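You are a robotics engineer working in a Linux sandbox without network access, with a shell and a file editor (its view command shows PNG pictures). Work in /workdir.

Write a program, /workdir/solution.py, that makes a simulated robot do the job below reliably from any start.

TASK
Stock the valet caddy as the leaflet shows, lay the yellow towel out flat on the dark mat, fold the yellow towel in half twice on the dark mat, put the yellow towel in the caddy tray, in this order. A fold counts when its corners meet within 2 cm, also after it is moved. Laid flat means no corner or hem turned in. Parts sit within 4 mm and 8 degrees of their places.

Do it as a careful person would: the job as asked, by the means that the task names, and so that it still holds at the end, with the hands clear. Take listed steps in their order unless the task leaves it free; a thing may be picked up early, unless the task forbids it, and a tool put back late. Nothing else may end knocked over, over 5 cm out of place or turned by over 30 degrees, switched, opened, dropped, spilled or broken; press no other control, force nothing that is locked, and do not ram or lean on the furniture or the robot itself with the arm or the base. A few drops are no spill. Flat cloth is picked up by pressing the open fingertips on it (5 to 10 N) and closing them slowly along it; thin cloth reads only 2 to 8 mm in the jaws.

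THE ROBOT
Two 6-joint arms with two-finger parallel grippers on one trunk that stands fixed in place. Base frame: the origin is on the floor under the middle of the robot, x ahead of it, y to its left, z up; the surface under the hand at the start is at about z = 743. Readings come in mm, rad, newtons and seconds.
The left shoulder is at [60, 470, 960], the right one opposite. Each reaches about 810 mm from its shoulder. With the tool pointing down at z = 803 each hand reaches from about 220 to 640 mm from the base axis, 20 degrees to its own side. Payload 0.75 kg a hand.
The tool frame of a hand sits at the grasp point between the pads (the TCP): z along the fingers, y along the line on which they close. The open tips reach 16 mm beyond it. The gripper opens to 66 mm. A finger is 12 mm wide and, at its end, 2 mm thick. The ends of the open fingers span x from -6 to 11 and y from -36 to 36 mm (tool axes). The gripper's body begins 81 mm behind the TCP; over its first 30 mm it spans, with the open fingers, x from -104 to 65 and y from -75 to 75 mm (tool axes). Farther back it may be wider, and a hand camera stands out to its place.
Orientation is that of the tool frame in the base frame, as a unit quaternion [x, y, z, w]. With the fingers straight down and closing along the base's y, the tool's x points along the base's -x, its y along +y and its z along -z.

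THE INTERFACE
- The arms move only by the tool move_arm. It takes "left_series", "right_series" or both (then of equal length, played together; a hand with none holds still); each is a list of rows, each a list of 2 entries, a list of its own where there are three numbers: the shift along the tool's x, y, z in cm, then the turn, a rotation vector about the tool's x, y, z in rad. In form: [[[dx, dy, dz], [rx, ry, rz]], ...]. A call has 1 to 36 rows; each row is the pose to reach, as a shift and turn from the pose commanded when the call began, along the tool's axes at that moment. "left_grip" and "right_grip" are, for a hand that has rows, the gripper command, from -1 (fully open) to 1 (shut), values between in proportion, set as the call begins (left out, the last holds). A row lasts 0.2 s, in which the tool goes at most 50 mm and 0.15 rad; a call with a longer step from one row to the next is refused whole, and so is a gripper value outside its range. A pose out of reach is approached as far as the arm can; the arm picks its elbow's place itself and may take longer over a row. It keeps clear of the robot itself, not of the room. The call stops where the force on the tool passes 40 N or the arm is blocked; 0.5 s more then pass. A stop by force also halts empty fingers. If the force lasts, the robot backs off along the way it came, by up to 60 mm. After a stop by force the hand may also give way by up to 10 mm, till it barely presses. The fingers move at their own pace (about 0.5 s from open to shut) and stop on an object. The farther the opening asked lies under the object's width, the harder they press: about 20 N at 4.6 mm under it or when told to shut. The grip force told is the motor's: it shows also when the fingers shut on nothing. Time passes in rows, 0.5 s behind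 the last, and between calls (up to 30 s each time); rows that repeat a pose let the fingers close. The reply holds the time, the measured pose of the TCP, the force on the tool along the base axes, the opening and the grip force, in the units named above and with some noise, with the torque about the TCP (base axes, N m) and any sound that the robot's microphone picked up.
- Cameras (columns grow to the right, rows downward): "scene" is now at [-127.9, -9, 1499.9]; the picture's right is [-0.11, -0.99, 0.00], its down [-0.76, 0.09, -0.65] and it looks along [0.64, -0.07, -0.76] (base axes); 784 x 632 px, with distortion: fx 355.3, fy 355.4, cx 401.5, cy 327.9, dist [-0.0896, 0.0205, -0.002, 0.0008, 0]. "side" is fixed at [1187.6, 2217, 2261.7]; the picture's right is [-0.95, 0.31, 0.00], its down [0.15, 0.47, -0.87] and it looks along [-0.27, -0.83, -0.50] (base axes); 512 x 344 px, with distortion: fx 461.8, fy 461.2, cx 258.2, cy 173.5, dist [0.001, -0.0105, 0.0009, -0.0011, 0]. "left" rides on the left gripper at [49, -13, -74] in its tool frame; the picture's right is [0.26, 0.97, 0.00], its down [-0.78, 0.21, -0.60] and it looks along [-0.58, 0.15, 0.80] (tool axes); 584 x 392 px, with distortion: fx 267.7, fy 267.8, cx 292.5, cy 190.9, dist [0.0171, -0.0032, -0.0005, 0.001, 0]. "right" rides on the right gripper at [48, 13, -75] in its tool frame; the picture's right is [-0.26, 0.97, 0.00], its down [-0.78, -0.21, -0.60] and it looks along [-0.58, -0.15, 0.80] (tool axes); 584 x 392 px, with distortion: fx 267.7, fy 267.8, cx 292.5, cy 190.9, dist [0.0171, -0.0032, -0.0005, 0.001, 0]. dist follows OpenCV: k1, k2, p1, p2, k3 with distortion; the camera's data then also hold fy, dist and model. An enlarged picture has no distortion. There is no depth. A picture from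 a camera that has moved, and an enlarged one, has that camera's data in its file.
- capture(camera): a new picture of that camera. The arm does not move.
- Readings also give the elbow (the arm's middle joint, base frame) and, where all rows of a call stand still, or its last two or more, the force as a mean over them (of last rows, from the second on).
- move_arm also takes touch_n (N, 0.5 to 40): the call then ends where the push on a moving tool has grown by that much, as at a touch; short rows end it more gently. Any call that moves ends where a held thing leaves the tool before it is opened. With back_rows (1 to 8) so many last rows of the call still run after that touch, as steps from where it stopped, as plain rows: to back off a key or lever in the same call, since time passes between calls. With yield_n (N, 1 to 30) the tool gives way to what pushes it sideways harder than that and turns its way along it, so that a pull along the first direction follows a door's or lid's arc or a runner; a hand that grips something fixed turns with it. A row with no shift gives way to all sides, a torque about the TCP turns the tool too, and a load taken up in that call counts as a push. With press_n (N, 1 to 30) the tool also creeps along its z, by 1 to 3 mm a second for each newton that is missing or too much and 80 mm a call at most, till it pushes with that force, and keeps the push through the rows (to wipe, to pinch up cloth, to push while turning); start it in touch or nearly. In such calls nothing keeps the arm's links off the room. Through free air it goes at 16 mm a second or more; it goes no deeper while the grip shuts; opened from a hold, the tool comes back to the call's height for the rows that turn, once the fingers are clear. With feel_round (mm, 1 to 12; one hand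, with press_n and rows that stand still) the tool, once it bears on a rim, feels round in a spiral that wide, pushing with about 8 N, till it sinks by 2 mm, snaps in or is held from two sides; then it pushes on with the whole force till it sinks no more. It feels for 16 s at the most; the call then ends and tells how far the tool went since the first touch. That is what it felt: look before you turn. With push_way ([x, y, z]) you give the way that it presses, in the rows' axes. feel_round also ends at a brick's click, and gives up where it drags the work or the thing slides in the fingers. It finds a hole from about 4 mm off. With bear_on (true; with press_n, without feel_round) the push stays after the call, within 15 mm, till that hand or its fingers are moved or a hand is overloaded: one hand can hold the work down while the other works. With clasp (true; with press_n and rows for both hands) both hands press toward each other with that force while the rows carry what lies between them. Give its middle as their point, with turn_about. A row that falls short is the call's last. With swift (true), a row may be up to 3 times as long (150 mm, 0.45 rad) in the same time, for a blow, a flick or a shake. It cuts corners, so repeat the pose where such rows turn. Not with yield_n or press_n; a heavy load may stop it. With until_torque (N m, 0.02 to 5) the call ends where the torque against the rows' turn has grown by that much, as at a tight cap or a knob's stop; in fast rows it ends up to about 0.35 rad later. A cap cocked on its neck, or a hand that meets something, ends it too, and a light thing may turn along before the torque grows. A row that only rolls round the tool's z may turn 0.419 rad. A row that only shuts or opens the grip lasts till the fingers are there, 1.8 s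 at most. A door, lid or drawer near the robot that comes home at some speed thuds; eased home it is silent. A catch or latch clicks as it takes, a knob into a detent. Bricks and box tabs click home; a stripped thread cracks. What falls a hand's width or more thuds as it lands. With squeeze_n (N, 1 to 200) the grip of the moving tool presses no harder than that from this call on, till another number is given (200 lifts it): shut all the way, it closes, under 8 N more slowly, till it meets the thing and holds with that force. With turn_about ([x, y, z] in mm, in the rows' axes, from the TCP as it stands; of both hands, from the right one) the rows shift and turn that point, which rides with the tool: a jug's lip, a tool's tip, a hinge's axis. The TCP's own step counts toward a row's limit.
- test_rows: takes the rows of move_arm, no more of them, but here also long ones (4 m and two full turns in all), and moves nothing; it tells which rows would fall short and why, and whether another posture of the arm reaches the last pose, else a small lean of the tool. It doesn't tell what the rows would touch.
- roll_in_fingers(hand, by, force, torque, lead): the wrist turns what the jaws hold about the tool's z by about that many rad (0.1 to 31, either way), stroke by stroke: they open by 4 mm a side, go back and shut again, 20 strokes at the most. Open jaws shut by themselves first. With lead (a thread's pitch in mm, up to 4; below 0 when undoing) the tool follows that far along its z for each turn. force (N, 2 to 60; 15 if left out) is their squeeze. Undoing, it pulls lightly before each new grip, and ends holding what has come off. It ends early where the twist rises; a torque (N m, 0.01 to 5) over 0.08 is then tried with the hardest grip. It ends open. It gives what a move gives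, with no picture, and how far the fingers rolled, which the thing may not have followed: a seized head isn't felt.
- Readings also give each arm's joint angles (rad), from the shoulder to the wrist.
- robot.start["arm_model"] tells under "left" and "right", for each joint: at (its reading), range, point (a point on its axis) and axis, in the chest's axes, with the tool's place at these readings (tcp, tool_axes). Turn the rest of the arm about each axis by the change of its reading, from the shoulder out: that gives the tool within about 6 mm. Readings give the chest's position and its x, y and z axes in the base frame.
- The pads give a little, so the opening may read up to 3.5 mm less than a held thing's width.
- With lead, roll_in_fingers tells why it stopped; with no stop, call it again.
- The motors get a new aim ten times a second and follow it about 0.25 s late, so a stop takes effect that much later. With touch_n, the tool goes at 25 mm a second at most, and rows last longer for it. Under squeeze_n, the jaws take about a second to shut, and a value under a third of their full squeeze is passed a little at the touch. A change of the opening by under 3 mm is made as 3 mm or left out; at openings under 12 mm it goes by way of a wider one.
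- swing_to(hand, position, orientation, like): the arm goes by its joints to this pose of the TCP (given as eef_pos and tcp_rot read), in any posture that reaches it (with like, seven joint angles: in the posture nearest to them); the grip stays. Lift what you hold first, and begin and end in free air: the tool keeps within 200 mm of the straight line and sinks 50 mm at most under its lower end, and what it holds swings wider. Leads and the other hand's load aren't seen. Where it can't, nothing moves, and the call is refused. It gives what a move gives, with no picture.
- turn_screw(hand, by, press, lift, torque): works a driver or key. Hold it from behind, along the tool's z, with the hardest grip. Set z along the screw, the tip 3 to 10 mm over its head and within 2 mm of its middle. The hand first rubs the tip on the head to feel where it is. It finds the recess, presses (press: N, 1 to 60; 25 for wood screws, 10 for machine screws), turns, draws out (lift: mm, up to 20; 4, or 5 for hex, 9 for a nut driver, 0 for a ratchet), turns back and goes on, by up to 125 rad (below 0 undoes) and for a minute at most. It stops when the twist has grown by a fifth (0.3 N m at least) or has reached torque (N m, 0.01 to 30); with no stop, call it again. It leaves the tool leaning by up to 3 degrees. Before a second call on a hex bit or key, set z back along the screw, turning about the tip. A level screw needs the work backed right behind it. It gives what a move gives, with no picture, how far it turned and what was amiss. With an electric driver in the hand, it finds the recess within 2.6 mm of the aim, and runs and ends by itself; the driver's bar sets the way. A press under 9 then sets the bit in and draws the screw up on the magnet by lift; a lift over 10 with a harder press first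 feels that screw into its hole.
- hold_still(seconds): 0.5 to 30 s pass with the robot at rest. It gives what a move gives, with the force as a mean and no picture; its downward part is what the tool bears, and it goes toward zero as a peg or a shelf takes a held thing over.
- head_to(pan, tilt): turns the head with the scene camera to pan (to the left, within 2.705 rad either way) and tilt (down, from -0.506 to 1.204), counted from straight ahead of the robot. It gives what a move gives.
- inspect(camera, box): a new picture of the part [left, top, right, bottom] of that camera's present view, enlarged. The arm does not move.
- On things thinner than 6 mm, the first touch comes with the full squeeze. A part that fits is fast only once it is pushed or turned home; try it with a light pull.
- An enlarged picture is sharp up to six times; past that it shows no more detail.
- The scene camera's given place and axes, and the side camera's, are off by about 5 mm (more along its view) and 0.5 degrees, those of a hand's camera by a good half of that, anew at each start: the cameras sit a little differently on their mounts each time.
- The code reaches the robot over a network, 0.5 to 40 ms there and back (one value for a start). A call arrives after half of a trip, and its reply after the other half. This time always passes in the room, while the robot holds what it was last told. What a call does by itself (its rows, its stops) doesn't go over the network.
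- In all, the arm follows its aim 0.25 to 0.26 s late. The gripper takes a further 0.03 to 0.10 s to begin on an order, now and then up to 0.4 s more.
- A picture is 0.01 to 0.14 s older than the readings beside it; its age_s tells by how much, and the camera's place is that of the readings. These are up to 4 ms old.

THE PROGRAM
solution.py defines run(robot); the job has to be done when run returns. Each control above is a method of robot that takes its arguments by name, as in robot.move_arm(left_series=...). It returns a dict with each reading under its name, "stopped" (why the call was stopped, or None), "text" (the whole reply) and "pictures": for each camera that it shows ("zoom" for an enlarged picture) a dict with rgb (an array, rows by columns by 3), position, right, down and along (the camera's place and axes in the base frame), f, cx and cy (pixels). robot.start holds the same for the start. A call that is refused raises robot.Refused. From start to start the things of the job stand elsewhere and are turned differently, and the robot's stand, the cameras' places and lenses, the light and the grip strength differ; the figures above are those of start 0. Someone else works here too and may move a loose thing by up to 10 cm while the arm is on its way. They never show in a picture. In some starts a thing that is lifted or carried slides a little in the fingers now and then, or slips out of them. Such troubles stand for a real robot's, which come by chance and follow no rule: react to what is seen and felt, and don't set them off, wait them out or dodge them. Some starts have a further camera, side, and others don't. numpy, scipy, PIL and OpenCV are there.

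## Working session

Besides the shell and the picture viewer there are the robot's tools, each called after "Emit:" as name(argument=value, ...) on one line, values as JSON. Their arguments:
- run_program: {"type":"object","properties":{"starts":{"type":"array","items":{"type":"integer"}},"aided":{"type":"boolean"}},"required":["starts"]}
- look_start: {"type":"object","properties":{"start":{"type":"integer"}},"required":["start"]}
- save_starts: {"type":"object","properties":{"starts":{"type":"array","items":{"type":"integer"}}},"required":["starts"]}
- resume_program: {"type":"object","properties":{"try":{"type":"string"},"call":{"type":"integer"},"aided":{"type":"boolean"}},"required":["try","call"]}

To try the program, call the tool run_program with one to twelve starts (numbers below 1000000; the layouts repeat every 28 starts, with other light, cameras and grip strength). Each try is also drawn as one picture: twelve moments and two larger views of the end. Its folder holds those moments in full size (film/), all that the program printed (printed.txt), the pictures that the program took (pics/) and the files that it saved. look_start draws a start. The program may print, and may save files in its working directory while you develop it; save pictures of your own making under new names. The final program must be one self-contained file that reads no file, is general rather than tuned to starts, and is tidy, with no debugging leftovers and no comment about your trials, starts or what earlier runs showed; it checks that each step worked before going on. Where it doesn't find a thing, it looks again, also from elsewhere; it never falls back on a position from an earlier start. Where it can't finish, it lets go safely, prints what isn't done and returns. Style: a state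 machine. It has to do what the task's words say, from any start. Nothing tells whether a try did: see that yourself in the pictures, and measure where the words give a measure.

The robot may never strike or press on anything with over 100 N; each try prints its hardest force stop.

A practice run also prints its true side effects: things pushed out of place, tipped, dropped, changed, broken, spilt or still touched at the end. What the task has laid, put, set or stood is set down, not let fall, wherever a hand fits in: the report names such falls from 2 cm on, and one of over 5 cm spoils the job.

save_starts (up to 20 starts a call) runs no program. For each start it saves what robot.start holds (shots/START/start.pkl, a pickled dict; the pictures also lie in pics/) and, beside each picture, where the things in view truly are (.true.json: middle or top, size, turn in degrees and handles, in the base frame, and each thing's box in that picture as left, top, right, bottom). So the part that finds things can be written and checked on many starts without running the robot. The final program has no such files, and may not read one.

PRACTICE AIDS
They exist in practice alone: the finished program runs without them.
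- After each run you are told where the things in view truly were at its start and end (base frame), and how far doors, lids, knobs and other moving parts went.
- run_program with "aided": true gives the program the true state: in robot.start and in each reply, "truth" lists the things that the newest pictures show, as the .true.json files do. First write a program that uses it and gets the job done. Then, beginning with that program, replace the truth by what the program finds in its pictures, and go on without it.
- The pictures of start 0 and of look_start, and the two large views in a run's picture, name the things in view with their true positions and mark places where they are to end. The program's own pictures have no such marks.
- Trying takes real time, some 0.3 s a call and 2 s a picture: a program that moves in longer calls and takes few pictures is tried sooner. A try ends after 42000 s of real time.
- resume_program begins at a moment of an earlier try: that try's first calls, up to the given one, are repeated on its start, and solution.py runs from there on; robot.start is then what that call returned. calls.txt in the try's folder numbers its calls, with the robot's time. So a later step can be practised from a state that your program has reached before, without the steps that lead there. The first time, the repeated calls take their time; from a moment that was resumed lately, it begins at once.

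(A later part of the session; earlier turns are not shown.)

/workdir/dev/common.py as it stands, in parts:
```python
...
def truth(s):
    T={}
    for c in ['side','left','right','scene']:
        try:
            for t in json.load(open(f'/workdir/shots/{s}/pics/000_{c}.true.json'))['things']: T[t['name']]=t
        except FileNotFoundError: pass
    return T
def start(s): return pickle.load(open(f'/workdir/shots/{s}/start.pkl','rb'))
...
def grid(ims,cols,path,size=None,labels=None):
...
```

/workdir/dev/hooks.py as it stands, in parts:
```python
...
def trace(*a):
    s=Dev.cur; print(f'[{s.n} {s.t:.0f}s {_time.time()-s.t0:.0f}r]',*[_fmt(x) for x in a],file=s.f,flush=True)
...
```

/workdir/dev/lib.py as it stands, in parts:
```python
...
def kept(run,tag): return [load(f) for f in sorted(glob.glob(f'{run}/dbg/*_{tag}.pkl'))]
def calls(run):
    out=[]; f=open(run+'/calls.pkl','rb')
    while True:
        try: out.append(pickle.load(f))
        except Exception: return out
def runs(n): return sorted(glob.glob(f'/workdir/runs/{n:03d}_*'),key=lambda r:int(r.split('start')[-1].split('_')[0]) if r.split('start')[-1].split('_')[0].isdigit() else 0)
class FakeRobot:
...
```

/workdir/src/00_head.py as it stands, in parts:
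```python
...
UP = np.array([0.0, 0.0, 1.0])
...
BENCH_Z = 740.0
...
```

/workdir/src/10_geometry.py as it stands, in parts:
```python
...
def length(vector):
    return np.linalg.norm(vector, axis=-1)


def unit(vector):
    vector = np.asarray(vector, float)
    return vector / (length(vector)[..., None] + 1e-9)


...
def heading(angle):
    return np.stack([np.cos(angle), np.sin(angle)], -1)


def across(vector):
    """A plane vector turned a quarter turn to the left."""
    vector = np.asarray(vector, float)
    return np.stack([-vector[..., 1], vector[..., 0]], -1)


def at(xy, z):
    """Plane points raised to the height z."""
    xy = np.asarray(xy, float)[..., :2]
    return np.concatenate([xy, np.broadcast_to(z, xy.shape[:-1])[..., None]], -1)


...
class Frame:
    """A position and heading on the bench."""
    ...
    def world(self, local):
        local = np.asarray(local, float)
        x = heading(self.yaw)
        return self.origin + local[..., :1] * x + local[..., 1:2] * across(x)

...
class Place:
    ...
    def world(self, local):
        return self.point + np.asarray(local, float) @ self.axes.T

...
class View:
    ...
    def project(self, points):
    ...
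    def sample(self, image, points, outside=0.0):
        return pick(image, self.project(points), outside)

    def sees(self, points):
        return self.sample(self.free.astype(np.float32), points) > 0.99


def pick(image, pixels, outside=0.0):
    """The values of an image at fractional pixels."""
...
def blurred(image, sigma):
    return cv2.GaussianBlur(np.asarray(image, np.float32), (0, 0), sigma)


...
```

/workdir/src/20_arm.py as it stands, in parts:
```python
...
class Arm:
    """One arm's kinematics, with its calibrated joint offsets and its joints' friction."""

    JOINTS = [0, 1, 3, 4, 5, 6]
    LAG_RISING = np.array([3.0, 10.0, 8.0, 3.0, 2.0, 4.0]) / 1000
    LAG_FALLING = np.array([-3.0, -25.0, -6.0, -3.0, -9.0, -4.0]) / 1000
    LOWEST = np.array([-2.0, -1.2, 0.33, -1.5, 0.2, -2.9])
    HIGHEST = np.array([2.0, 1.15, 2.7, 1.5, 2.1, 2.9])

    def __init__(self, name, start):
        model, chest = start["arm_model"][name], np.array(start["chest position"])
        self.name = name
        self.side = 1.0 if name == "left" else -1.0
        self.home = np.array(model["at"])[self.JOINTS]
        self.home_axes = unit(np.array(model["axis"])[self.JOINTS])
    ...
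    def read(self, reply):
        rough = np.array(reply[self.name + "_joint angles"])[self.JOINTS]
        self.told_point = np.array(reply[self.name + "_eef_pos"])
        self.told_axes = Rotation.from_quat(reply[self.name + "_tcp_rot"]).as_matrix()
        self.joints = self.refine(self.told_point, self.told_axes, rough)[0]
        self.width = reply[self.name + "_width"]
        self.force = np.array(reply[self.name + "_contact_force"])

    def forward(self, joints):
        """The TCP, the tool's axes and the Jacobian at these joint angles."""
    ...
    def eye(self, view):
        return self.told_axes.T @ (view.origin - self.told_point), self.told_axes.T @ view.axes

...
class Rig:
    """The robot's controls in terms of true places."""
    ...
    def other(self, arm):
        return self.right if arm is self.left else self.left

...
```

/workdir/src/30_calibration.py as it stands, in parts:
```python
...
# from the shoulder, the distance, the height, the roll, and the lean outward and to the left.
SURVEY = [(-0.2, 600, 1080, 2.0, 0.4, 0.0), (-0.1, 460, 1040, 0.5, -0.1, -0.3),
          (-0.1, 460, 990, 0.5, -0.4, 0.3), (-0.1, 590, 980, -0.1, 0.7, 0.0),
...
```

```bash
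cd /workdir; cat > dev/v3.py <<'E'
from lib import *
for r in runs(12):
    c=calls(r)
    for n,name,kw,rep in c:
        if name=='move_arm' and 'out of reach' in rep['text']:
            a='left' if 'left_series' in kw else 'right'
            print(r,n,len(kw[a+'_series']),rep['text'].split('\n')[0][:300],np.round(c[n-1][3][a+'_joint angles'],2),np.round(rep[a+'_joint angles'],2))
print(start(0)['arm_model']['left']['range'])
rig=Rig(FakeRobot(start(0))); a=rig.left
for e in (0.2,0.33,0.4,0.5,0.6):
    j=a.home.copy(); j[2]=e; t,R_,_=a.forward(j); print(e,length(t-200*R_[:,2]-a.shoulder))
E
cd dev; python3 v3.py
```

```text
/workdir/runs/012_start5 3 16 time: 8.0 [-0.02 -0.3   0.    1.93  0.01  1.52 -0.02] [ 1.17  0.82  0.    0.3  -0.    1.66  1.98]
/workdir/runs/012_start8 3 16 time: 8.2 [-0.02 -0.32  0.    1.92  0.01  1.53 -0.02] [ 1.16  0.85  0.    0.24 -0.    1.68  1.99]
/workdir/runs/012_start9 20 16 time: 37.5 [-0.01 -0.3   0.    1.92  0.02  1.52 -0.02] [ 1.15  0.85  0.    0.23 -0.    1.69  1.99]
[[-3.05433, 3.05433], [-1.81514, 1.22173], [0.0, 0.0], [0.03491, 3.10669], [-3.05433, 3.05433], [-1.8326, 2.19911], [-3.05433, 3.05433]]
0.2 605.8276049741154
0.33 604.4818494083202
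0.4 602.6990421080172
0.5 598.8724259853591
0.6 593.5490878285284
```

```bash
cd /workdir; sed -i 's/LOWEST = np.array(\[-2.0, -1.2, 0.33/LOWEST = np.array([-2.0, -1.2, 0.55/' src/20_arm.py; sed -i 's/(-0.2, 600, 1080, 2.0, 0.4, 0.0)/(-0.2, 590, 1060, 2.0, 0.4, 0.0)/' src/30_calibration.py; cat > dev/v2.py <<'E'
from lib import *
r='/workdir/runs/012_start4'
ims=[v.rgb for v in kept(r,'items')[0]['obj']]+[v.rgb for v in kept(r,'close')[0]['obj']][:5]
grid(ims,3,'/workdir/view/a.png',size=(520,349))
ims=[v.rgb for v in kept(r,'caddy')[0]['obj']][:6:2]+[v.rgb for v in kept(r,'leaflet')[0]['obj']][:2]+[kept('/workdir/runs/012_start3','scene')[0]['obj'].rgb]
grid(ims,3,'/workdir/view/b.png',size=(560,400))
E
cd dev; python3 v2.py; tail -n 2 ../runs/012_start4/log.txt
```

```text
[78 120s 164r] {'name': 'valet leaflet', 'centre': [808.0, -313.0, 873.0], 'size': [420.0, 193.0, 265.0], 'yaw': -96.0, 'tilt': 0, 'foot_top_z': [740.0, 1005.0]}
[78 120s 164r] end
```

View /workdir/view/a.png

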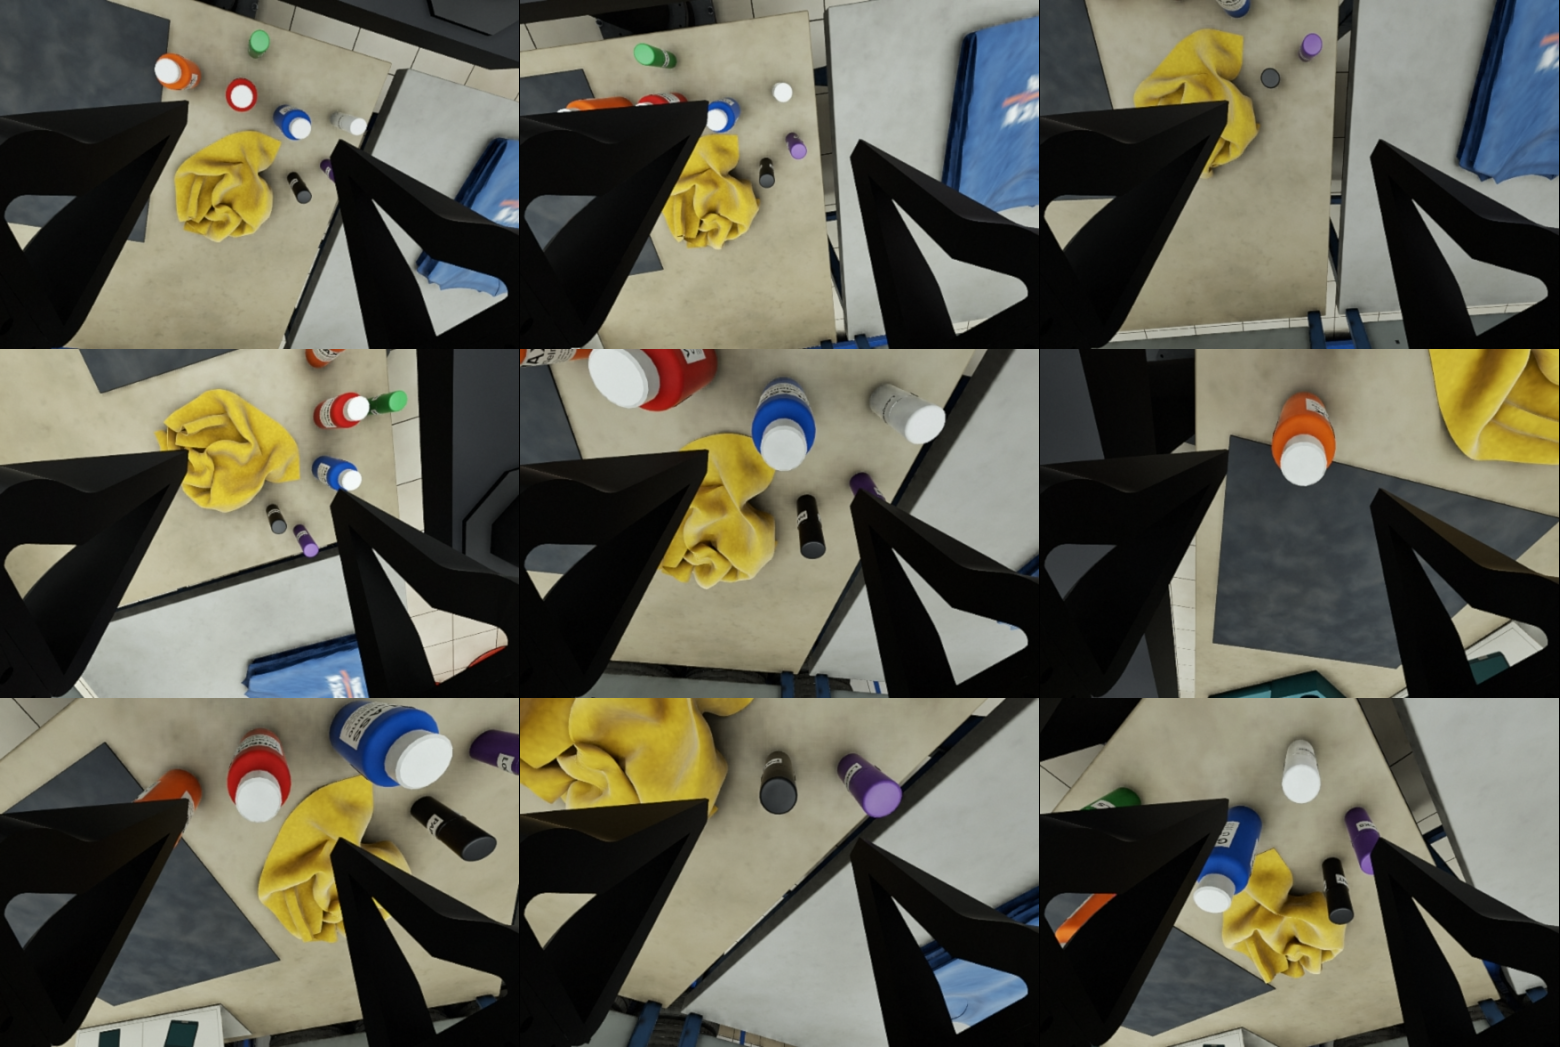

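View /workdir/view/b.png

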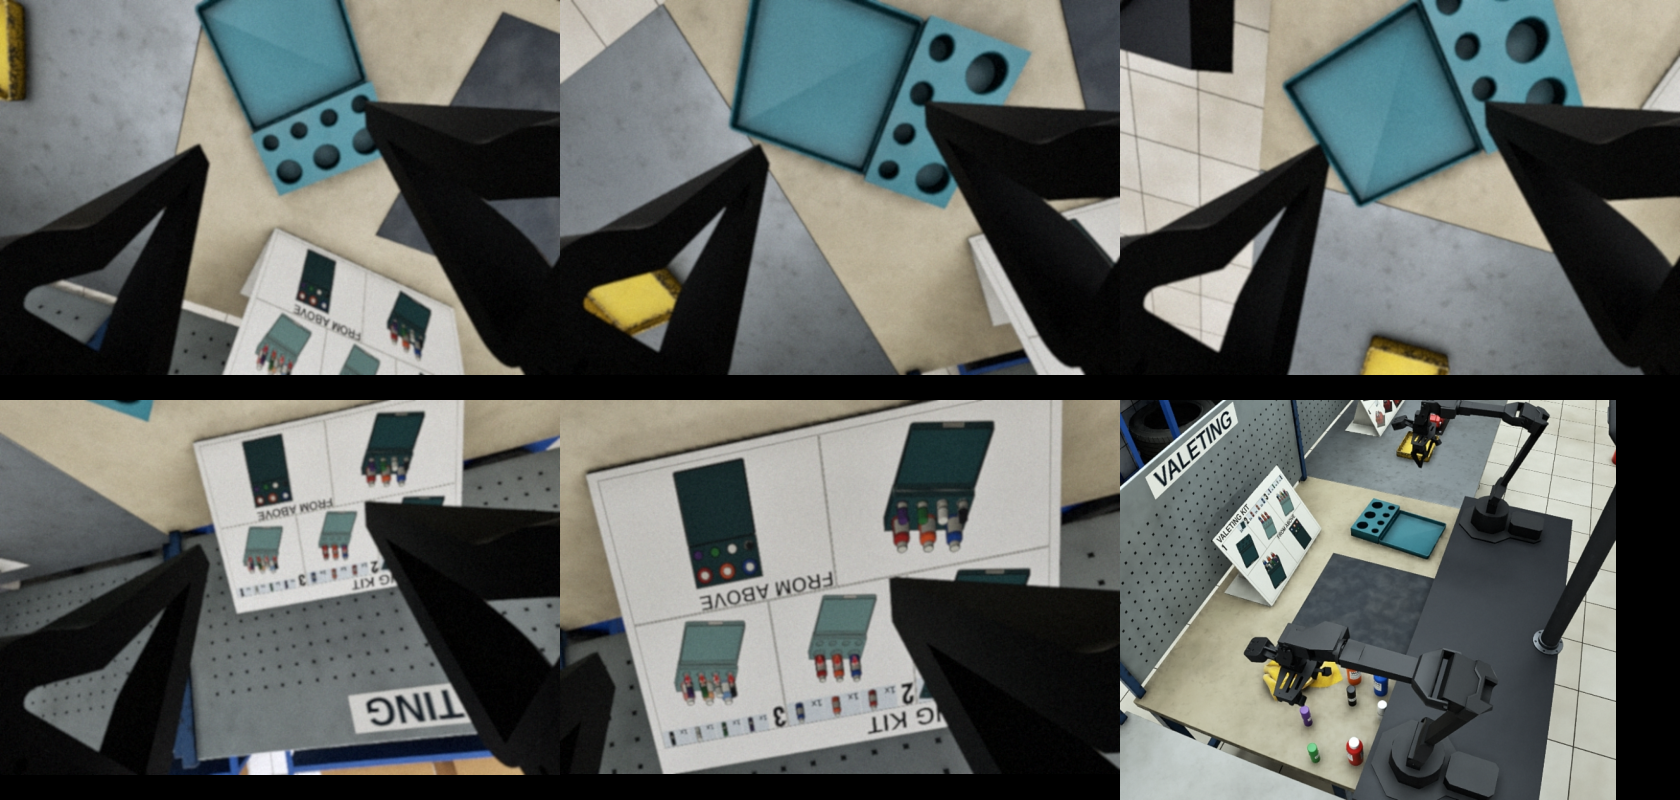

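```bash
cd /workdir; cat > dev/v2.py <<'E'
from lib import *
ims=[]
for s in (3,6):
    r=f'/workdir/runs/012_start{s}'; k=kept(r,'caddy')[0]; t=k['truth']['valet caddy']; F=Frame(np.array(t['centre'][:2]),np.radians(t['yaw']))
    for v in k['obj'][2:6]:
        xs=np.arange(-120,120,.5); ys=np.arange(180,-180,-.5); G=np.dstack(np.meshgrid(xs,ys))
        im=v.sample(v.rgb,at(F.world(G),780.)); ims.append(im.astype(np.uint8))
        if s==3: continue
    g=None
for im in ims:
    for x in range(-100,101,50): im[:,(x+120)*2][::4]=255
    for y in range(-150,151,50): im[(180-y)*2][::4]=255
grid([ims[0],ims[3],ims[4],ims[7]],4,'/workdir/view/a.png')
r='/workdir/runs/012_start6'; k=kept(r,'close')[0]; ims=[]
names=[n for n in k['truth'] if 'bottle' in n or 'stick' in n]
for v,n in zip(k['obj'],names):
    pass
v=k['obj'][0]
cv2.imwrite('/workdir/view/b.png',np.vstack([cv2.resize(k['obj'][i].rgb[:200,:,::-1],None,fx=2.2,fy=2.2,interpolation=cv2.INTER_CUBIC) for i in (1,4)]))
E
cd dev; python3 v2.py
```

```text
(no output)
```

View /workdir/view/a.png

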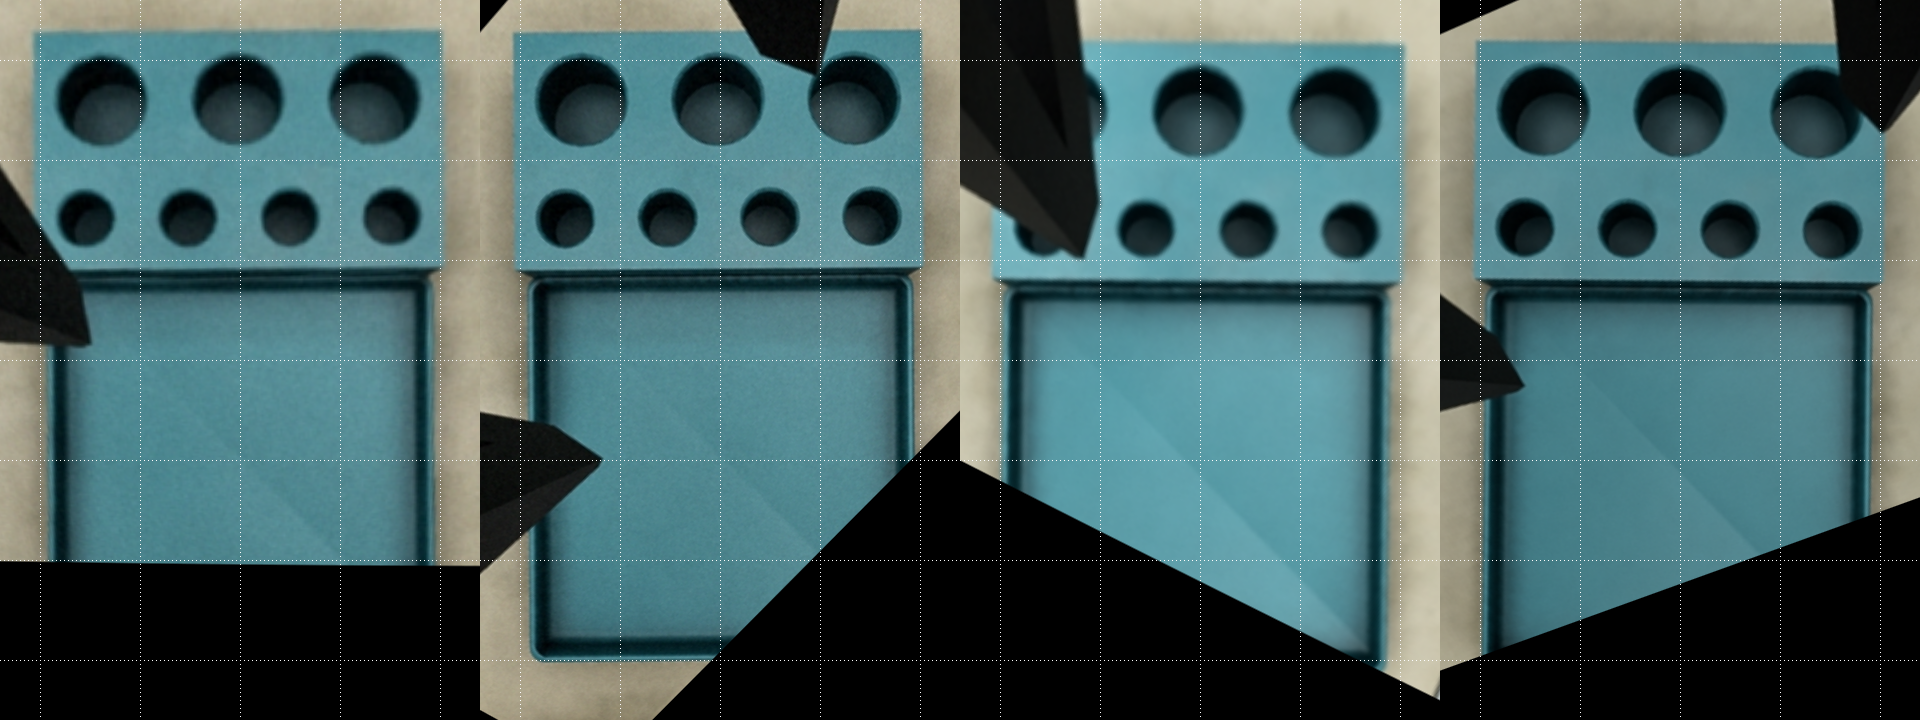

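View /workdir/view/b.png

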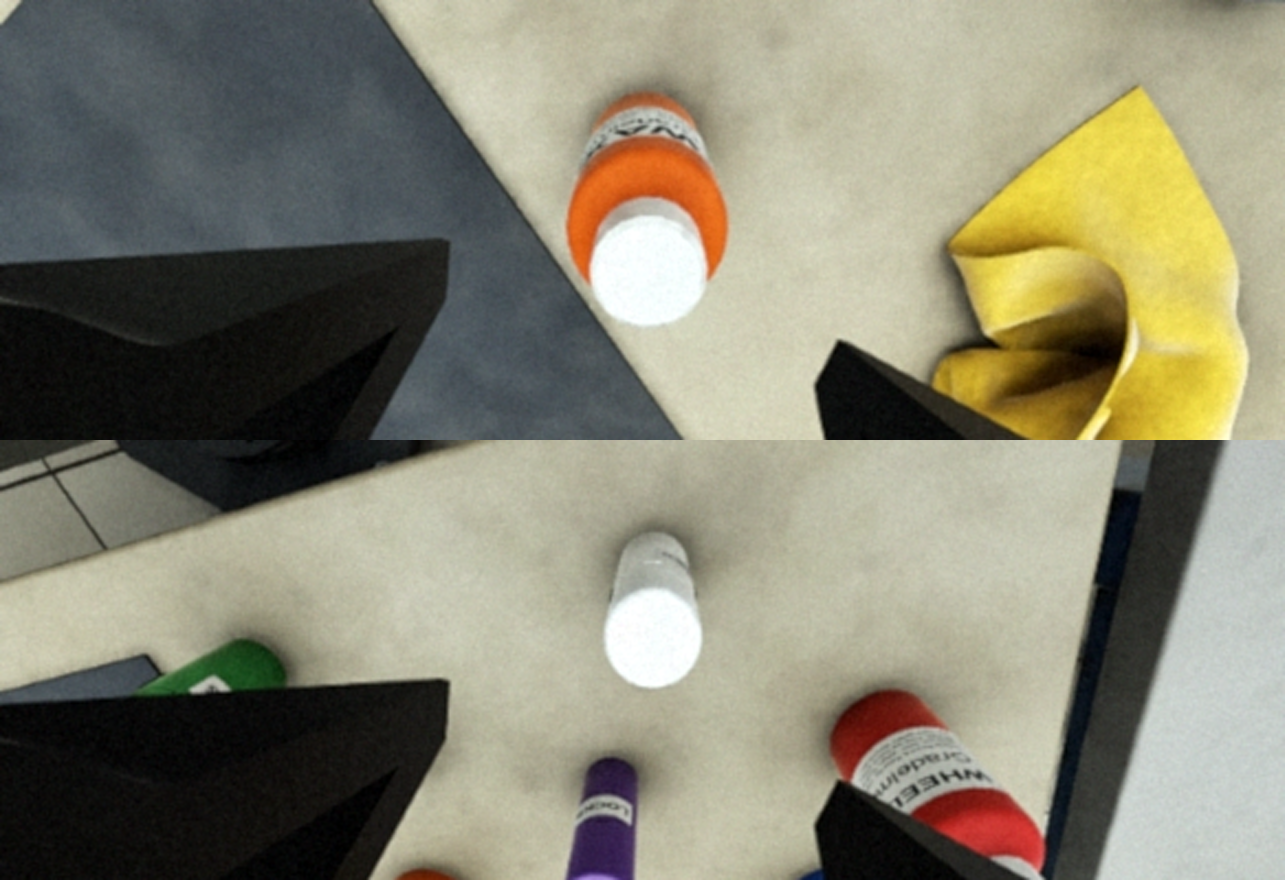

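```bash
cd /workdir; cat > dev/v2.py <<'E'
from lib import *
ims=[]; rows={}
for r in runs(11)+[x for x in runs(12) if kept(x,'close')]:
    for k in kept(r,'items')+kept(r,'close'):
        for v in k['obj']:
            for n,t in k['truth'].items():
                if 'bottle' not in n and 'stick' not in n: continue
                c=np.array(t['centre']); top=at(c,t['foot_top_z'][1]); d=v.origin-c
                if not v.sees(np.array([top,at(c,740.),c])).all(): continue
                el=np.degrees(math.atan2(length(d[:2]),d[2]))
                w=unit(d[:2])
                hsv=cv2.cvtColor(v.rgb.astype(np.float32)/255,cv2.COLOR_RGB2HSV)
                rr=21 if 'bottle' in n else 12.5
                rows.setdefault(n,[]).append(np.r_[v.sample(hsv,top),v.sample(hsv,at(c[:2]+w*(17 if rr>20 else rr),835. if rr>20 else 815.))])
                if el>38 and length(d)<330 and '012' in r:
                    G=np.dstack(np.meshgrid(np.arange(-30,30,.25),np.arange(135,-20,-.25)))
                    P=at(c[:2]+G[...,:1]*across(w),740+G[...,1]); im=v.sample(v.rgb,P).astype(np.uint8)
                    for z in range(0,121,10): im[(135-z)*4,::5]=(0,255,0) if z%50 else (255,0,255)
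                    for x in range(-20,21,10): im[::5,(x+30)*4]=(0,255,0)
                    ims.append((n,im))
for n,x in rows.items():
    x=np.array(x); x[:,[0,3]]=(x[:,[0,3]]+30)%360-30; print(n,len(x)); print(np.percentile(x,[5,50,95],axis=0))
b=[i for n,i in ims if 'bottle' in n][:4]+[i for n,i in ims if 'stick' in n][:3]
grid(b,len(b),'/workdir/view/a.png')
E
cd dev; python3 v2.py
```

```text
touch-up paint stick 30
[[179.2    0.03   0.19  39.48   0.15   0.03]
 [187.64   0.06   0.35  45.58   0.35   0.08]
 [205.32   0.1    0.44 104.66   0.58   0.29]]
door seal stick 23
[[130.62   0.35   0.69 109.79   0.47   0.27]
 [132.35   0.38   0.79 119.62   0.57   0.37]
 [137.49   0.49   0.9  126.68   0.67   0.47]]
glass cleaner bottle 17
[[  2.22   0.     0.77 172.86   0.63   0.45]
 [ 88.59   0.01   1.   217.91   0.85   0.73]
 [181.43   0.03   1.   218.76   0.89   0.86]]
wheel cleaner bottle 23
[[ 29.63   0.     0.84   1.58   0.75   0.6 ]
 [125.74   0.02   0.97   2.28   0.82   0.74]
 [216.05   0.05   1.     2.93   0.86   0.82]]
lacquer stick 21
[[  5.16   0.     0.86  43.03   0.02   0.55]
 [ 54.46   0.02   0.99  69.41   0.05   0.68]
 [188.13   0.04   1.   137.41   0.08   0.98]]
lock oil stick 28
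[[262.16   0.29   0.66 266.81   0.37   0.25]
 [266.48   0.34   0.8  272.     0.51   0.34]
 [272.63   0.45   0.96 278.24   0.6    0.53]]
wax bottle 21
[[  0.     0.     0.84  18.61   0.69   0.69]
 [ 82.97   0.01   0.99  22.76   0.85   0.8 ]
 [220.     0.04   1.    24.6    0.91   0.96]]
```

View /workdir/view/a.png

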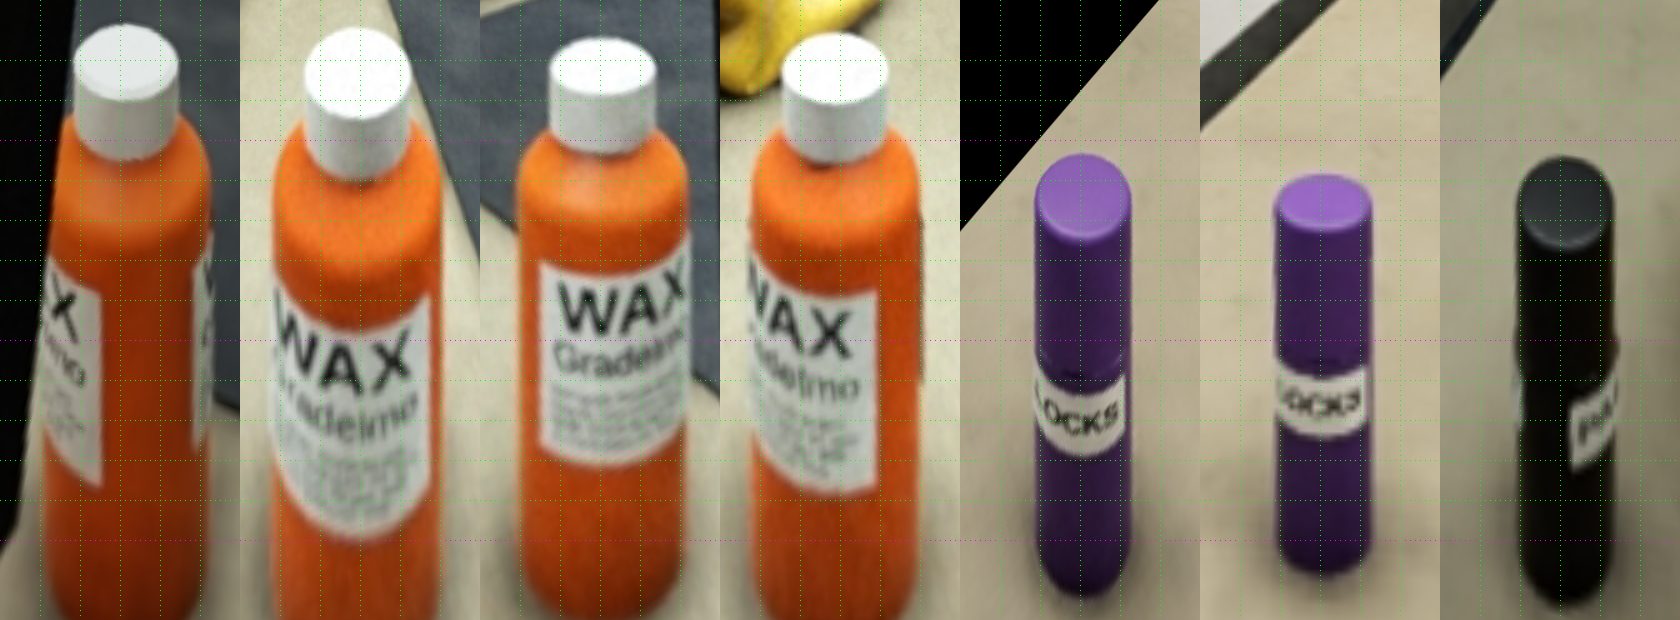

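```bash
cd /workdir; cat > src/40_kit.py <<'E'
# ---------------------------------------------------------------- seeing the kit

@dataclass(frozen=True)
class Shape:
    """A turned part: its size, and the height above its foot at which it is gripped."""
    height: float
    radius: float
    top_radius: float
    shoulder: float
    grip: float


BOTTLE = Shape(height=120.0, radius=21.0, top_radius=13.0, shoulder=88.0, grip=82.0)
STICK = Shape(height=85.0, radius=12.0, top_radius=12.0, shoulder=85.0, grip=71.0)


@dataclass(frozen=True)
class Part:
    name: str
    shape: Shape
    colour: str


PARTS = [Part("glass cleaner bottle", BOTTLE, "blue"), Part("wax bottle", BOTTLE, "orange"),
         Part("wheel cleaner bottle", BOTTLE, "red"), Part("touch-up paint stick", STICK, "black"),
         Part("lacquer stick", STICK, "white"), Part("door seal stick", STICK, "green"),
         Part("lock oil stick", STICK, "purple")]
# Hue and its tolerance in degrees, and the least saturation.
HUES = {"red": (0, 11, 0.5), "orange": (22, 10, 0.55), "yellow": (49, 14, 0.42), "green": (127, 28, 0.25),
        "teal": (188, 14, 0.25), "blue": (220, 14, 0.5), "purple": (270, 22, 0.22)}

# The caddy in its own frame: a block with holes, and the tray toward -y.
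BLOCK_Z, FLOOR_Z = 780.0, 744.0
BLOCK = np.array([[-102.0, 42.0], [102.0, 42.0], [102.0, 161.0], [-102.0, 161.0]])
TRAY_MIDDLE, TRAY_HALF = np.array([0.0, -59.0]), 96.0
HOLES = {BOTTLE: np.array([[x, 126.5] for x in (-68.0, 0.0, 68.0)]),
         STICK: np.array([[x, 67.5] for x in (-76.5, -25.5, 25.5, 76.5)])}
HOLE_PLAY = 2.0


def ramp(value, low, high):
    return np.clip((value - low) / (high - low), 0, 1)


def likeness(rgb, colour):
    """How much each pixel looks like a colour, from 0 to 1."""
    hue, saturation, value = cv2.split(cv2.cvtColor(blurred(rgb, 0.8) / 255, cv2.COLOR_RGB2HSV))
    light = np.percentile(value, 85)
    if colour == "white":
        return ramp(saturation, 0.13, 0.07) * ramp(value, 0.85 * light, 1.12 * light)
    if colour == "black":
        return ramp(value, 0.68 * light, 0.5 * light) * ramp(saturation * value, 0.12, 0.07)
    middle, tolerance, least = HUES[colour]
    return (ramp(np.abs((hue - middle + 180) % 360 - 180), 1.2 * tolerance, 0.8 * tolerance)
            * ramp(saturation, 0.85 * least, 1.15 * least) * ramp(value, 0.08, 0.16))


def plan_grid(low, high, step):
    """Points on the bench, indexed by x and then by y."""
    return np.dstack(np.meshgrid(*(np.arange(a, b, step) for a, b in zip(low, high)), indexing="ij"))


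def ring(radius, count=32):
    """A circle as short edge segments."""
    angles = np.linspace(0, 2 * math.pi, count, endpoint=False)
    return radius * heading(angles[:, None] + [0.0, 0.02])


def line(start, end, count=10):
    shares = np.linspace(0.05, 0.95, count)[:, None] + [0.0, 0.01]
    return start + shares[..., None] * (end - start)


def fit_edges(view, model, spans):
    """The values, each within its span, at which the model's edge segments best meet edges
    in the picture, and the contrast found along the seen half that shows them best."""
    spans = np.array(spans, float)
    values, colour = np.zeros(len(spans)), np.log(view.rgb + np.float32(25))
    steps = np.linspace(-1, 1, 21 if len(spans) < 4 else 11)
    trials = np.array(list(itertools.product(steps, repeat=len(spans))), np.float32)
    for share in (1.0, 0.25, 0.08):
        segments = model(values)
        seen = view.sees(segments[:, 0])
        if seen.sum() < 12:
            return values, 0.0
        pixels = view.project(segments[seen])
        normals = across(unit(pixels[:, 1] - pixels[:, 0]))
        shifts = np.array([((view.project(model(values + change)[seen, 0]) - pixels[:, 0]) * normals).sum(1)
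                           for change in np.diag(share * spans)], np.float32)
        reach = math.ceil(np.abs(shifts).sum(0).max()) + 8
        spots = pixels[:, :1] + np.arange(-reach, reach, 0.25)[:, None] * normals[:, None]
        width = max(1.0, 0.5 * (steps[1] - steps[0]) * np.abs(shifts).max())
        slopes = ndimage.gaussian_filter1d(pick(colour, spots), 4 * width, axis=1, order=1) * 10 * width
        strength = np.sqrt(length(slopes) * (pick(view.free, spots) > 0.99))
        scores = strength[np.arange(len(pixels)), np.rint((trials @ shifts + reach) * 4).astype(int)]
        best = scores.mean(1).argmax()
        values = values + share * spans * trials[best]
    return values, float(np.median(scores[best]) ** 2)


def part_edges(shape, foot, axis, eye):
    """The edges by which a part with this foot and axis shows to an eye."""
    side = unit(np.cross(axis, eye - foot))
    plane = np.array([side, np.cross(axis, side)])
    edges = [foot + shape.height * axis + ring(shape.top_radius - 0.3) @ plane]
    for sign in (1, -1):
        base = foot + sign * shape.radius * side
        edges.append(line(base + 0.2 * shape.shoulder * axis, base + shape.shoulder * axis, 12))
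    return np.concatenate(edges)


def find_parts(views, parts, low, high):
    """Where the parts stand within a rectangle of the bench, and how sure each is (0 to 1)."""
    step = 3.0
    grid = plan_grid(np.subtract(low, 40), np.add(high, 40), step)
    totals, weights = ({part: np.zeros(grid.shape[:2]) for part in parts} for _ in range(2))

    def mean_over(image, radius, inner=None):
        offsets = length(plan_grid([-36, -36], [37, 37], step))
        kernel = ((offsets <= radius) & (offsets >= (inner or 0))).astype(np.float32)
        return cv2.filter2D(image, -1, kernel / kernel.sum())

    for view in views:
        for part in parts:
            shape = part.shape
            body = likeness(view.rgb, part.colour) * view.free
            top = likeness(view.rgb, "white") * view.free if shape is BOTTLE else body
            high_up, lower = (at(grid, BENCH_Z + z) for z in (shape.height, 0.85 * shape.shoulder))
            face, rim = view.sample(top, high_up), shape.top_radius
            score = mean_over(face, rim - 3) - 1.1 * mean_over(face, rim + 9, rim + 3)
            if shape is BOTTLE:
                score = np.minimum(score + 0.3, 2 * mean_over(view.sample(body, lower), shape.radius - 2))
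            elif part.colour == "white":
                capped = sum(likeness(view.rgb, other.colour) for other in PARTS if other.shape is BOTTLE)
                score = score - 3 * mean_over(view.sample(capped, high_up), rim + 7)
            weight = mean_over(view.sample(view.free, high_up), rim + 6) > 0.97
            weight = weight * ramp(-unit(high_up - view.origin)[..., 2], 0.45, 0.75)
            totals[part] += weight * np.maximum(score, 0)
            weights[part] += weight
    found = {}
    for part in parts:
        scores = totals[part] / (weights[part] + 0.3)
        best = np.unravel_index(scores.argmax(), scores.shape)
        found[part] = grid[best], float(scores[best])
    return found


def measure_standing(view, shape, foot):
    """The foot of an upright part, refined on its edges; None if they do not show."""
    shift, contrast = fit_edges(
        view, lambda shift: part_edges(shape, foot + at(shift, 0.0), UP, view.origin), [7, 7])
    return foot + at(shift, 0.0) if contrast > 0.12 else None


def find_caddy(views, low, high):
    """The caddy's frame within a rectangle of the bench, and how sure it is (0 to 1)."""
    step = 4.0
    grid = plan_grid(np.subtract(low, 200), np.add(high, 200), step)
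    points = at(grid, BLOCK_Z)
    votes, counts = np.zeros(grid.shape[:2]), np.zeros(grid.shape[:2])
    for view in views:
        value = view.rgb.max(2)
        teal = likeness(view.rgb, "teal")
        if teal.sum() > 300:
            teal = teal * (value > 0.62 * np.percentile(value[teal > 0.5], 70))
        seen = view.sees(points) & (unit(points - view.origin)[..., 2] < -0.5)
        votes += seen * (2 * view.sample(teal, points) - 1)
        counts += seen
    evidence = (votes / np.maximum(counts, 1)).astype(np.float32)
    around, best = plan_grid([-208, -208], [209, 209], step), (0.0, None)
    for yaw in np.arange(-math.pi, math.pi, 0.06):
        local = Frame(np.zeros(2), yaw).local(around)
        beyond = (np.abs(local) - BLOCK[2]).max(-1)
        pattern = np.where(beyond < 0, np.where(local[..., 1] > BLOCK[0, 1], 1.0, 0.25), -1.0 * (beyond < 20))
        for shape, holes in HOLES.items():
            pattern[length(local[..., None, :] - holes).min(-1) < shape.radius] = -2.0
        scores = cv2.filter2D(evidence, -1, (pattern / np.abs(pattern).sum()).astype(np.float32))
        if scores.max() > best[0]:
            best = float(scores.max()), Frame(grid[np.unravel_index(scores.argmax(), scores.shape)], yaw)
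    return best[1], best[0]


def measure_caddy(view, caddy, filled=()):
    """The caddy's frame and the block's height, refined on the block's outline and its empty
    holes; None if they do not show."""
    edges = [line(BLOCK[i - 1], BLOCK[i], 14) for i in range(4)]
    for shape, holes in HOLES.items():
        edges += [hole + ring(shape.radius + HOLE_PLAY, 20) for hole in holes
                  if not any(length(hole - other) < 1 for other in filled)]
    edges = np.concatenate(edges) - BLOCK.mean(0)
    middle = caddy.world(BLOCK.mean(0))
    sight = at(middle, BLOCK_Z) - view.origin

    def block(values):
        point = at(middle + values[:2], BLOCK_Z) + values[3] * sight / sight[2]
        return Frame(point[:2], caddy.yaw + values[2]), point[2]

    values, contrast = fit_edges(
        view, lambda values: at(block(values)[0].world(edges), block(values)[1]), [8, 8, 0.06, 6])
    frame, z = block(values)
    return (Frame(frame.world(-BLOCK.mean(0)), frame.yaw), z) if contrast > 0.3 else None


E
cat > dev/t_kit.py <<'E'
from lib import *
import time
for r in runs(11)+[x for x in runs(12) if kept(x,'close')]:
    k=kept(r,'items')[0]; T=k['truth']; m=np.array(T['dark mat']['top'][:2]); t0=time.time()
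    f=find_parts(k['obj'],PARTS,[170,m[1]],[700,m[1]+650])
    print(r[-10:],'%.1fs'%(time.time()-t0),' '.join('%s %.0f/%.2f'%(p.colour,length(xy-T[p.name]['centre'][:2]),s) for p,(xy,s) in f.items()))
    if kept(r,'close'):
        names=[n for n in T if 'bottle' in n or 'stick' in n]; out=[]
        for v,n in zip(kept(r,'close')[0]['obj'],names):
            p=[q for q in PARTS if q.name==n][0]; c=np.array(T[n]['centre'][:2])
            xy,s=find_parts([v],[p],c-80,c+80)[p]
            sh,con=fit_edges(v,lambda d:part_edges(p.shape,at(xy+d,740.),UP,v.origin),[7,7])
            out.append('%s %.2f %s %.2f'%(p.colour,s,np.round(xy+sh-c,1),con))
        print('   ',' | '.join(out))
        k=kept(r,'caddy')[0]; t=T['valet caddy']; t0=time.time()
        F,s=find_caddy(k['obj'][:2],[250,m[1]-650],[650,m[1]-200]); print('   caddy',F.origin-t['centre'][:2],np.degrees(F.yaw)-t['yaw'],s,time.time()-t0)
        for v in k['obj']:
            t0=time.time(); x=measure_caddy(v,F); print('      ',x and (x[0].origin-t['centre'][:2],round(np.degrees(x[0].yaw)-t['yaw'],1),round(x[1],1)),round(time.time()-t0,2))
d=[]
for s in range(28):
    T=truth(s); t=T['valet caddy']; F=Frame(np.array(t['centre'][:2]),np.radians(t['yaw']))
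    d.append([max(length(np.array(T[p.name]['centre'][:2])-[60,470]) for p in PARTS if p.name in T),min(length(np.array(T[p.name]['centre'][:2])-[60,470]) for p in PARTS if p.name in T),length(F.world(np.vstack(list(HOLES.values())))-[60,-470]).max(),length(F.world(TRAY_MIDDLE)-[60,-470]),t['yaw']])
print(np.min(d,0),np.max(d,0))
E
cd dev; python3 t_kit.py
```

```text
011_start0 1.0s blue 4/0.99 orange 4/0.91 red 4/1.10 black 408/0.51 white 75/0.63 green 3/0.66 purple 2/0.72
011_start1 1.0s blue 12/0.87 orange 8/1.12 red 14/1.01 black 420/0.54 white 12/0.78 green 11/0.67 purple 10/0.74
011_start2 1.0s blue 17/0.19 orange 3/1.06 red 4/1.07 black 40/0.55 white 2/0.78 green 4/0.67 purple 4/0.75
011_start3 1.0s blue 4/0.96 orange 1/1.09 red 2/0.79 black 102/0.54 white 4/0.72 green 2/0.71 purple 27/0.33
012_start3 0.8s blue 4/0.64 orange 6/0.66 red 5/1.00 black 1/0.74 white 4/0.76 green 2/0.74 purple 3/0.79
    blue 0.81 [3.8 0.8] 0.54 | orange 0.84 [3.5 0.8] 0.60 | red 0.77 [-0.5 -2.6] 0.98 | black 0.65 [3.7 0.1] 1.08 | white 0.77 [ 2.2 -0.8] 0.42 | green 0.66 [ 2.3 -0.3] 0.50 | purple 0.73 [3.1 1.7] 0.54
   caddy [ 2. -1.] 1.9436692696235554 0.78129643201828 0.6389474868774414
       (array([4.01, 0.49]), np.float64(0.3), np.float64(777.0)) 0.09
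       (array([3.86, 0.65]), np.float64(0.2), np.float64(778.0)) 0.06
       (array([ 3.79, -0.15]), np.float64(0.4), np.float64(778.6)) 0.07
       (array([3.67, 0.27]), np.float64(0.4), np.float64(779.3)) 0.05
       (array([ 3.89, -0.09]), np.float64(0.5), np.float64(778.6)) 0.07
       (array([3.69, 0.14]), np.float64(0.4), np.float64(778.8)) 0.07
012_start4 0.7s blue 7/0.82 orange 4/0.84 red 3/0.82 black 1/0.68 white 2/0.82 green 1/0.76 purple 2/0.77
    blue 0.76 [-1.  -1.2] 0.58 | orange 0.90 [-0.7 -0.6] 0.56 | red 0.77 [-3.5  0.7] 0.84 | black 0.63 [ 1.4 -0.4] 1.00 | white 0.74 [ 0.4 -0.4] 0.34 | green 0.66 [-0.4 -1.7] 0.47 | purple 0.72 [ 1.6 -0.6] 0.52
   caddy [-2. -4.] 1.072124060612758 0.760306179523468 0.6614224910736084
       (array([-1.72, -2.52]), np.float64(0.0), np.float64(776.0)) 0.08
       (array([-2.04, -2.3 ]), np.float64(-0.4), np.float64(777.5)) 0.05
       (array([-1.34, -2.16]), np.float64(-0.0), np.float64(777.1)) 0.06
       (array([-1.67, -2.34]), np.float64(-0.1), np.float64(777.2)) 0.05
       (array([-1.52, -3.72]), np.float64(-0.1), np.float64(779.0)) 0.04
       (array([-1.59, -3.3 ]), np.float64(-0.1), np.float64(781.7)) 0.04
012_start6 0.7s blue 2/0.79 orange 3/0.81 red 3/0.87 black 3/0.60 white 2/0.77 green 3/0.69 purple 1/0.76
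    blue 0.69 [-4.8  3. ] 0.92 | orange 0.79 [-2.4  1.9] 0.52 | red 0.75 [-4.8  2.6] 0.67 | black 0.64 [-1.2  1. ] 0.97 | white 0.74 [-1.5  0.8] 0.31 | green 0.70 [-0.7  0.1] 0.48 | purple 0.72 [-0.5  1.3] 0.55
   caddy [-5.  1.] -0.9921033348818469 0.8287920355796814 0.623445987701416
       (array([-3.15,  2.12]), np.float64(-0.5), np.float64(777.7)) 0.05
       (array([-2.66,  0.69]), np.float64(-0.6), np.float64(778.0)) 0.07
       (array([-3.01,  1.52]), np.float64(-0.7), np.float64(779.3)) 0.05
       (array([-3.18,  2.37]), np.float64(-0.5), np.float64(779.0)) 0.05
       (array([-2.55,  0.58]), np.float64(-0.6), np.float64(779.3)) 0.07
       (array([-2.58,  0.72]), np.float64(-0.5), np.float64(779.5)) 0.07
[ 323.36  158.38  281.43  275.32 -169.  ] [581.42 302.99 595.76 485.17 165.  ]
```

```bash
cd /workdir; python3 - <<'E'
p='src/40_kit.py'; s=open(p).read()
s=s.replace('''    shoulder: float
    grip: float
''','''    shoulder: float
    cap: float
    grip: float
''').replace("shoulder=88.0, grip=82.0","shoulder=88.0, cap=16.5, grip=76.0").replace("shoulder=85.0, grip=71.0","shoulder=85.0, cap=0.0, grip=70.0")
s=s.replace("values, colour = np.zeros(len(spans)), np.log(view.rgb + np.float32(25))","values = np.zeros(len(spans))")
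s=s.replace('''        slopes = ndimage.gaussian_filter1d(pick(colour, spots), 4 * width, axis=1, order=1) * 10 * width
''','''        colours = pick(view.rgb, spots)
        slopes = ndimage.gaussian_filter1d(colours, 4 * width, axis=1, order=1) * 10 * width
        slopes /= colours.mean((1, 2), keepdims=True) + 25
''')
a=s.index('def part_edges'); b=s.index('def find_parts')
s=s[:a]+'''def part_edges(shape, foot, axis, eye):
    """The edges by which a part with this foot and axis shows to an eye."""
    side = unit(np.cross(axis, eye - foot))
    plane = np.array([side, np.cross(axis, side)])      # its second axis points away from the eye
    rim = ring(shape.top_radius - 0.3)
    edges = [foot + shape.height * axis + rim[:17] @ plane,
             foot + (shape.height - shape.cap) * axis + rim[17:] @ plane,
             foot + axis + ring(shape.radius - 0.3)[19:30] @ plane]
    for sign in (1, -1):
        base = foot + sign * shape.radius * side
        edges.append(line(base + 0.1 * shape.shoulder * axis, base + shape.shoulder * axis, 12))
    return np.concatenate(edges)


'''+s[b:]
a=s.index('def measure_caddy')
s=s[:a]+'''def measure_caddy(view, caddy, filled=()):
    """The caddy's frame, refined on the block's outline and its empty holes; None if they do
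    not show."""
    edges = [line(BLOCK[i - 1], BLOCK[i], 10) for i in range(4)]
    for shape, holes in HOLES.items():
        edges += [hole + ring(shape.radius + HOLE_PLAY, 20) for hole in holes
                  if not any(length(hole - other) < 1 for other in filled)]
    edges = np.concatenate(edges)

    def moved(values):
        block = Frame(caddy.world(BLOCK.mean(0)) + values[:2], caddy.yaw + values[2])
        return Frame(block.world(-BLOCK.mean(0)), block.yaw)

    values, contrast = fit_edges(view, lambda values: at(moved(values).world(edges), BLOCK_Z), [8, 8, 0.06])
    trace('caddy contrast', contrast)  # dev
    return moved(values) if contrast > 0.25 else None


'''
open(p,'w').write(s)
p='dev/t_kit.py'; s=open(p).read()
s=s.replace("(x[0].origin-t['centre'][:2],round(np.degrees(x[0].yaw)-t['yaw'],1),round(x[1],1)),round(time.time()-t0,2))","(x.origin-t['centre'][:2]),end='')").replace("for r in runs(11)+[","ims=[]\nfor r in [")
s=s.replace("            out.append(","            im=cv2.resize(v.rgb[:200,190:430],None,fx=2,fy=2)\n            for u in v.project(part_edges(p.shape,at(xy+sh,740.),UP,v.origin)[:,0]): cv2.circle(im,(int((u[0]-190)*2+1),int(u[1]*2+1)),1,(0,255,0),-1)\n            ims.append(im[:330,100:380])\n            out.append(")
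s=s[:s.index('d=[]')]+"grid(ims[:14],7,'/workdir/view/a.png',size=(230,271))"
open(p,'w').write(s)
E
cd dev; python3 t_kit.py
```

```text
012_start3 0.8s blue 4/0.64 orange 6/0.66 red 5/1.00 black 1/0.74 white 4/0.76 green 2/0.74 purple 3/0.79
    blue 0.81 [4.1 0.4] 0.45 | orange 0.84 [3.8 0.5] 0.44 | red 0.77 [2.2 0. ] 0.38 | black 0.65 [3.6 0.3] 0.78 | white 0.77 [ 2.1 -0.8] 0.38 | green 0.66 [ 2.2 -0.6] 0.47 | purple 0.73 [2.9 1.9] 0.39
   caddy [ 2. -1.] 1.9436692696235554 0.78129643201828 0.625086784362793
       [3.57 0.34]       [3.67 0.75]       [3.77 0.1 ]       [3.63 0.21]       [ 3.89 -0.1 ]       [3.58 0.17]012_start4 0.7s blue 7/0.82 orange 4/0.84 red 3/0.82 black 1/0.68 white 2/0.82 green 1/0.76 purple 2/0.77
    blue 0.76 [-0.3 -1.1] 0.45 | orange 0.90 [-0.7 -1. ] 0.47 | red 0.77 [-0.3 -1.1] 0.35 | black 0.63 [ 1.5 -0.5] 0.67 | white 0.74 [ 0.5 -0.4] 0.35 | green 0.66 [-0.5 -1.5] 0.39 | purple 0.72 [ 1.5 -0.6] 0.40
   caddy [-2. -4.] 1.072124060612758 0.760306179523468 0.6208662986755371
       [-1.77 -2.7 ]       [-1.67 -2.91]       [-1.57 -2.42]       [-2.1  -2.42]       [-1.61 -2.9 ]       [-1.13 -3.19]012_start6 0.6s blue 2/0.79 orange 3/0.81 red 3/0.87 black 3/0.60 white 2/0.77 green 3/0.69 purple 1/0.76
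    blue 0.69 [-1.9  0.8] 0.42 | orange 0.79 [-1.8  1.5] 0.37 | red 0.75 [-1.8  1. ] 0.44 | black 0.64 [-1.2  1. ] 0.75 | white 0.74 [-1.5  0.8] 0.31 | green 0.70 [-0.8  0.1] 0.41 | purple 0.72 [-0.7  1.4] 0.40
   caddy [-5.  1.] -0.9921033348818469 0.8287920355796814 0.6008932590484619
       [-3.27  1.98]       [-2.64  0.52]       [-2.95  1.27]       [-3.18  2.38]       [-2.51  0.71]       [-2.67  0.94]
```

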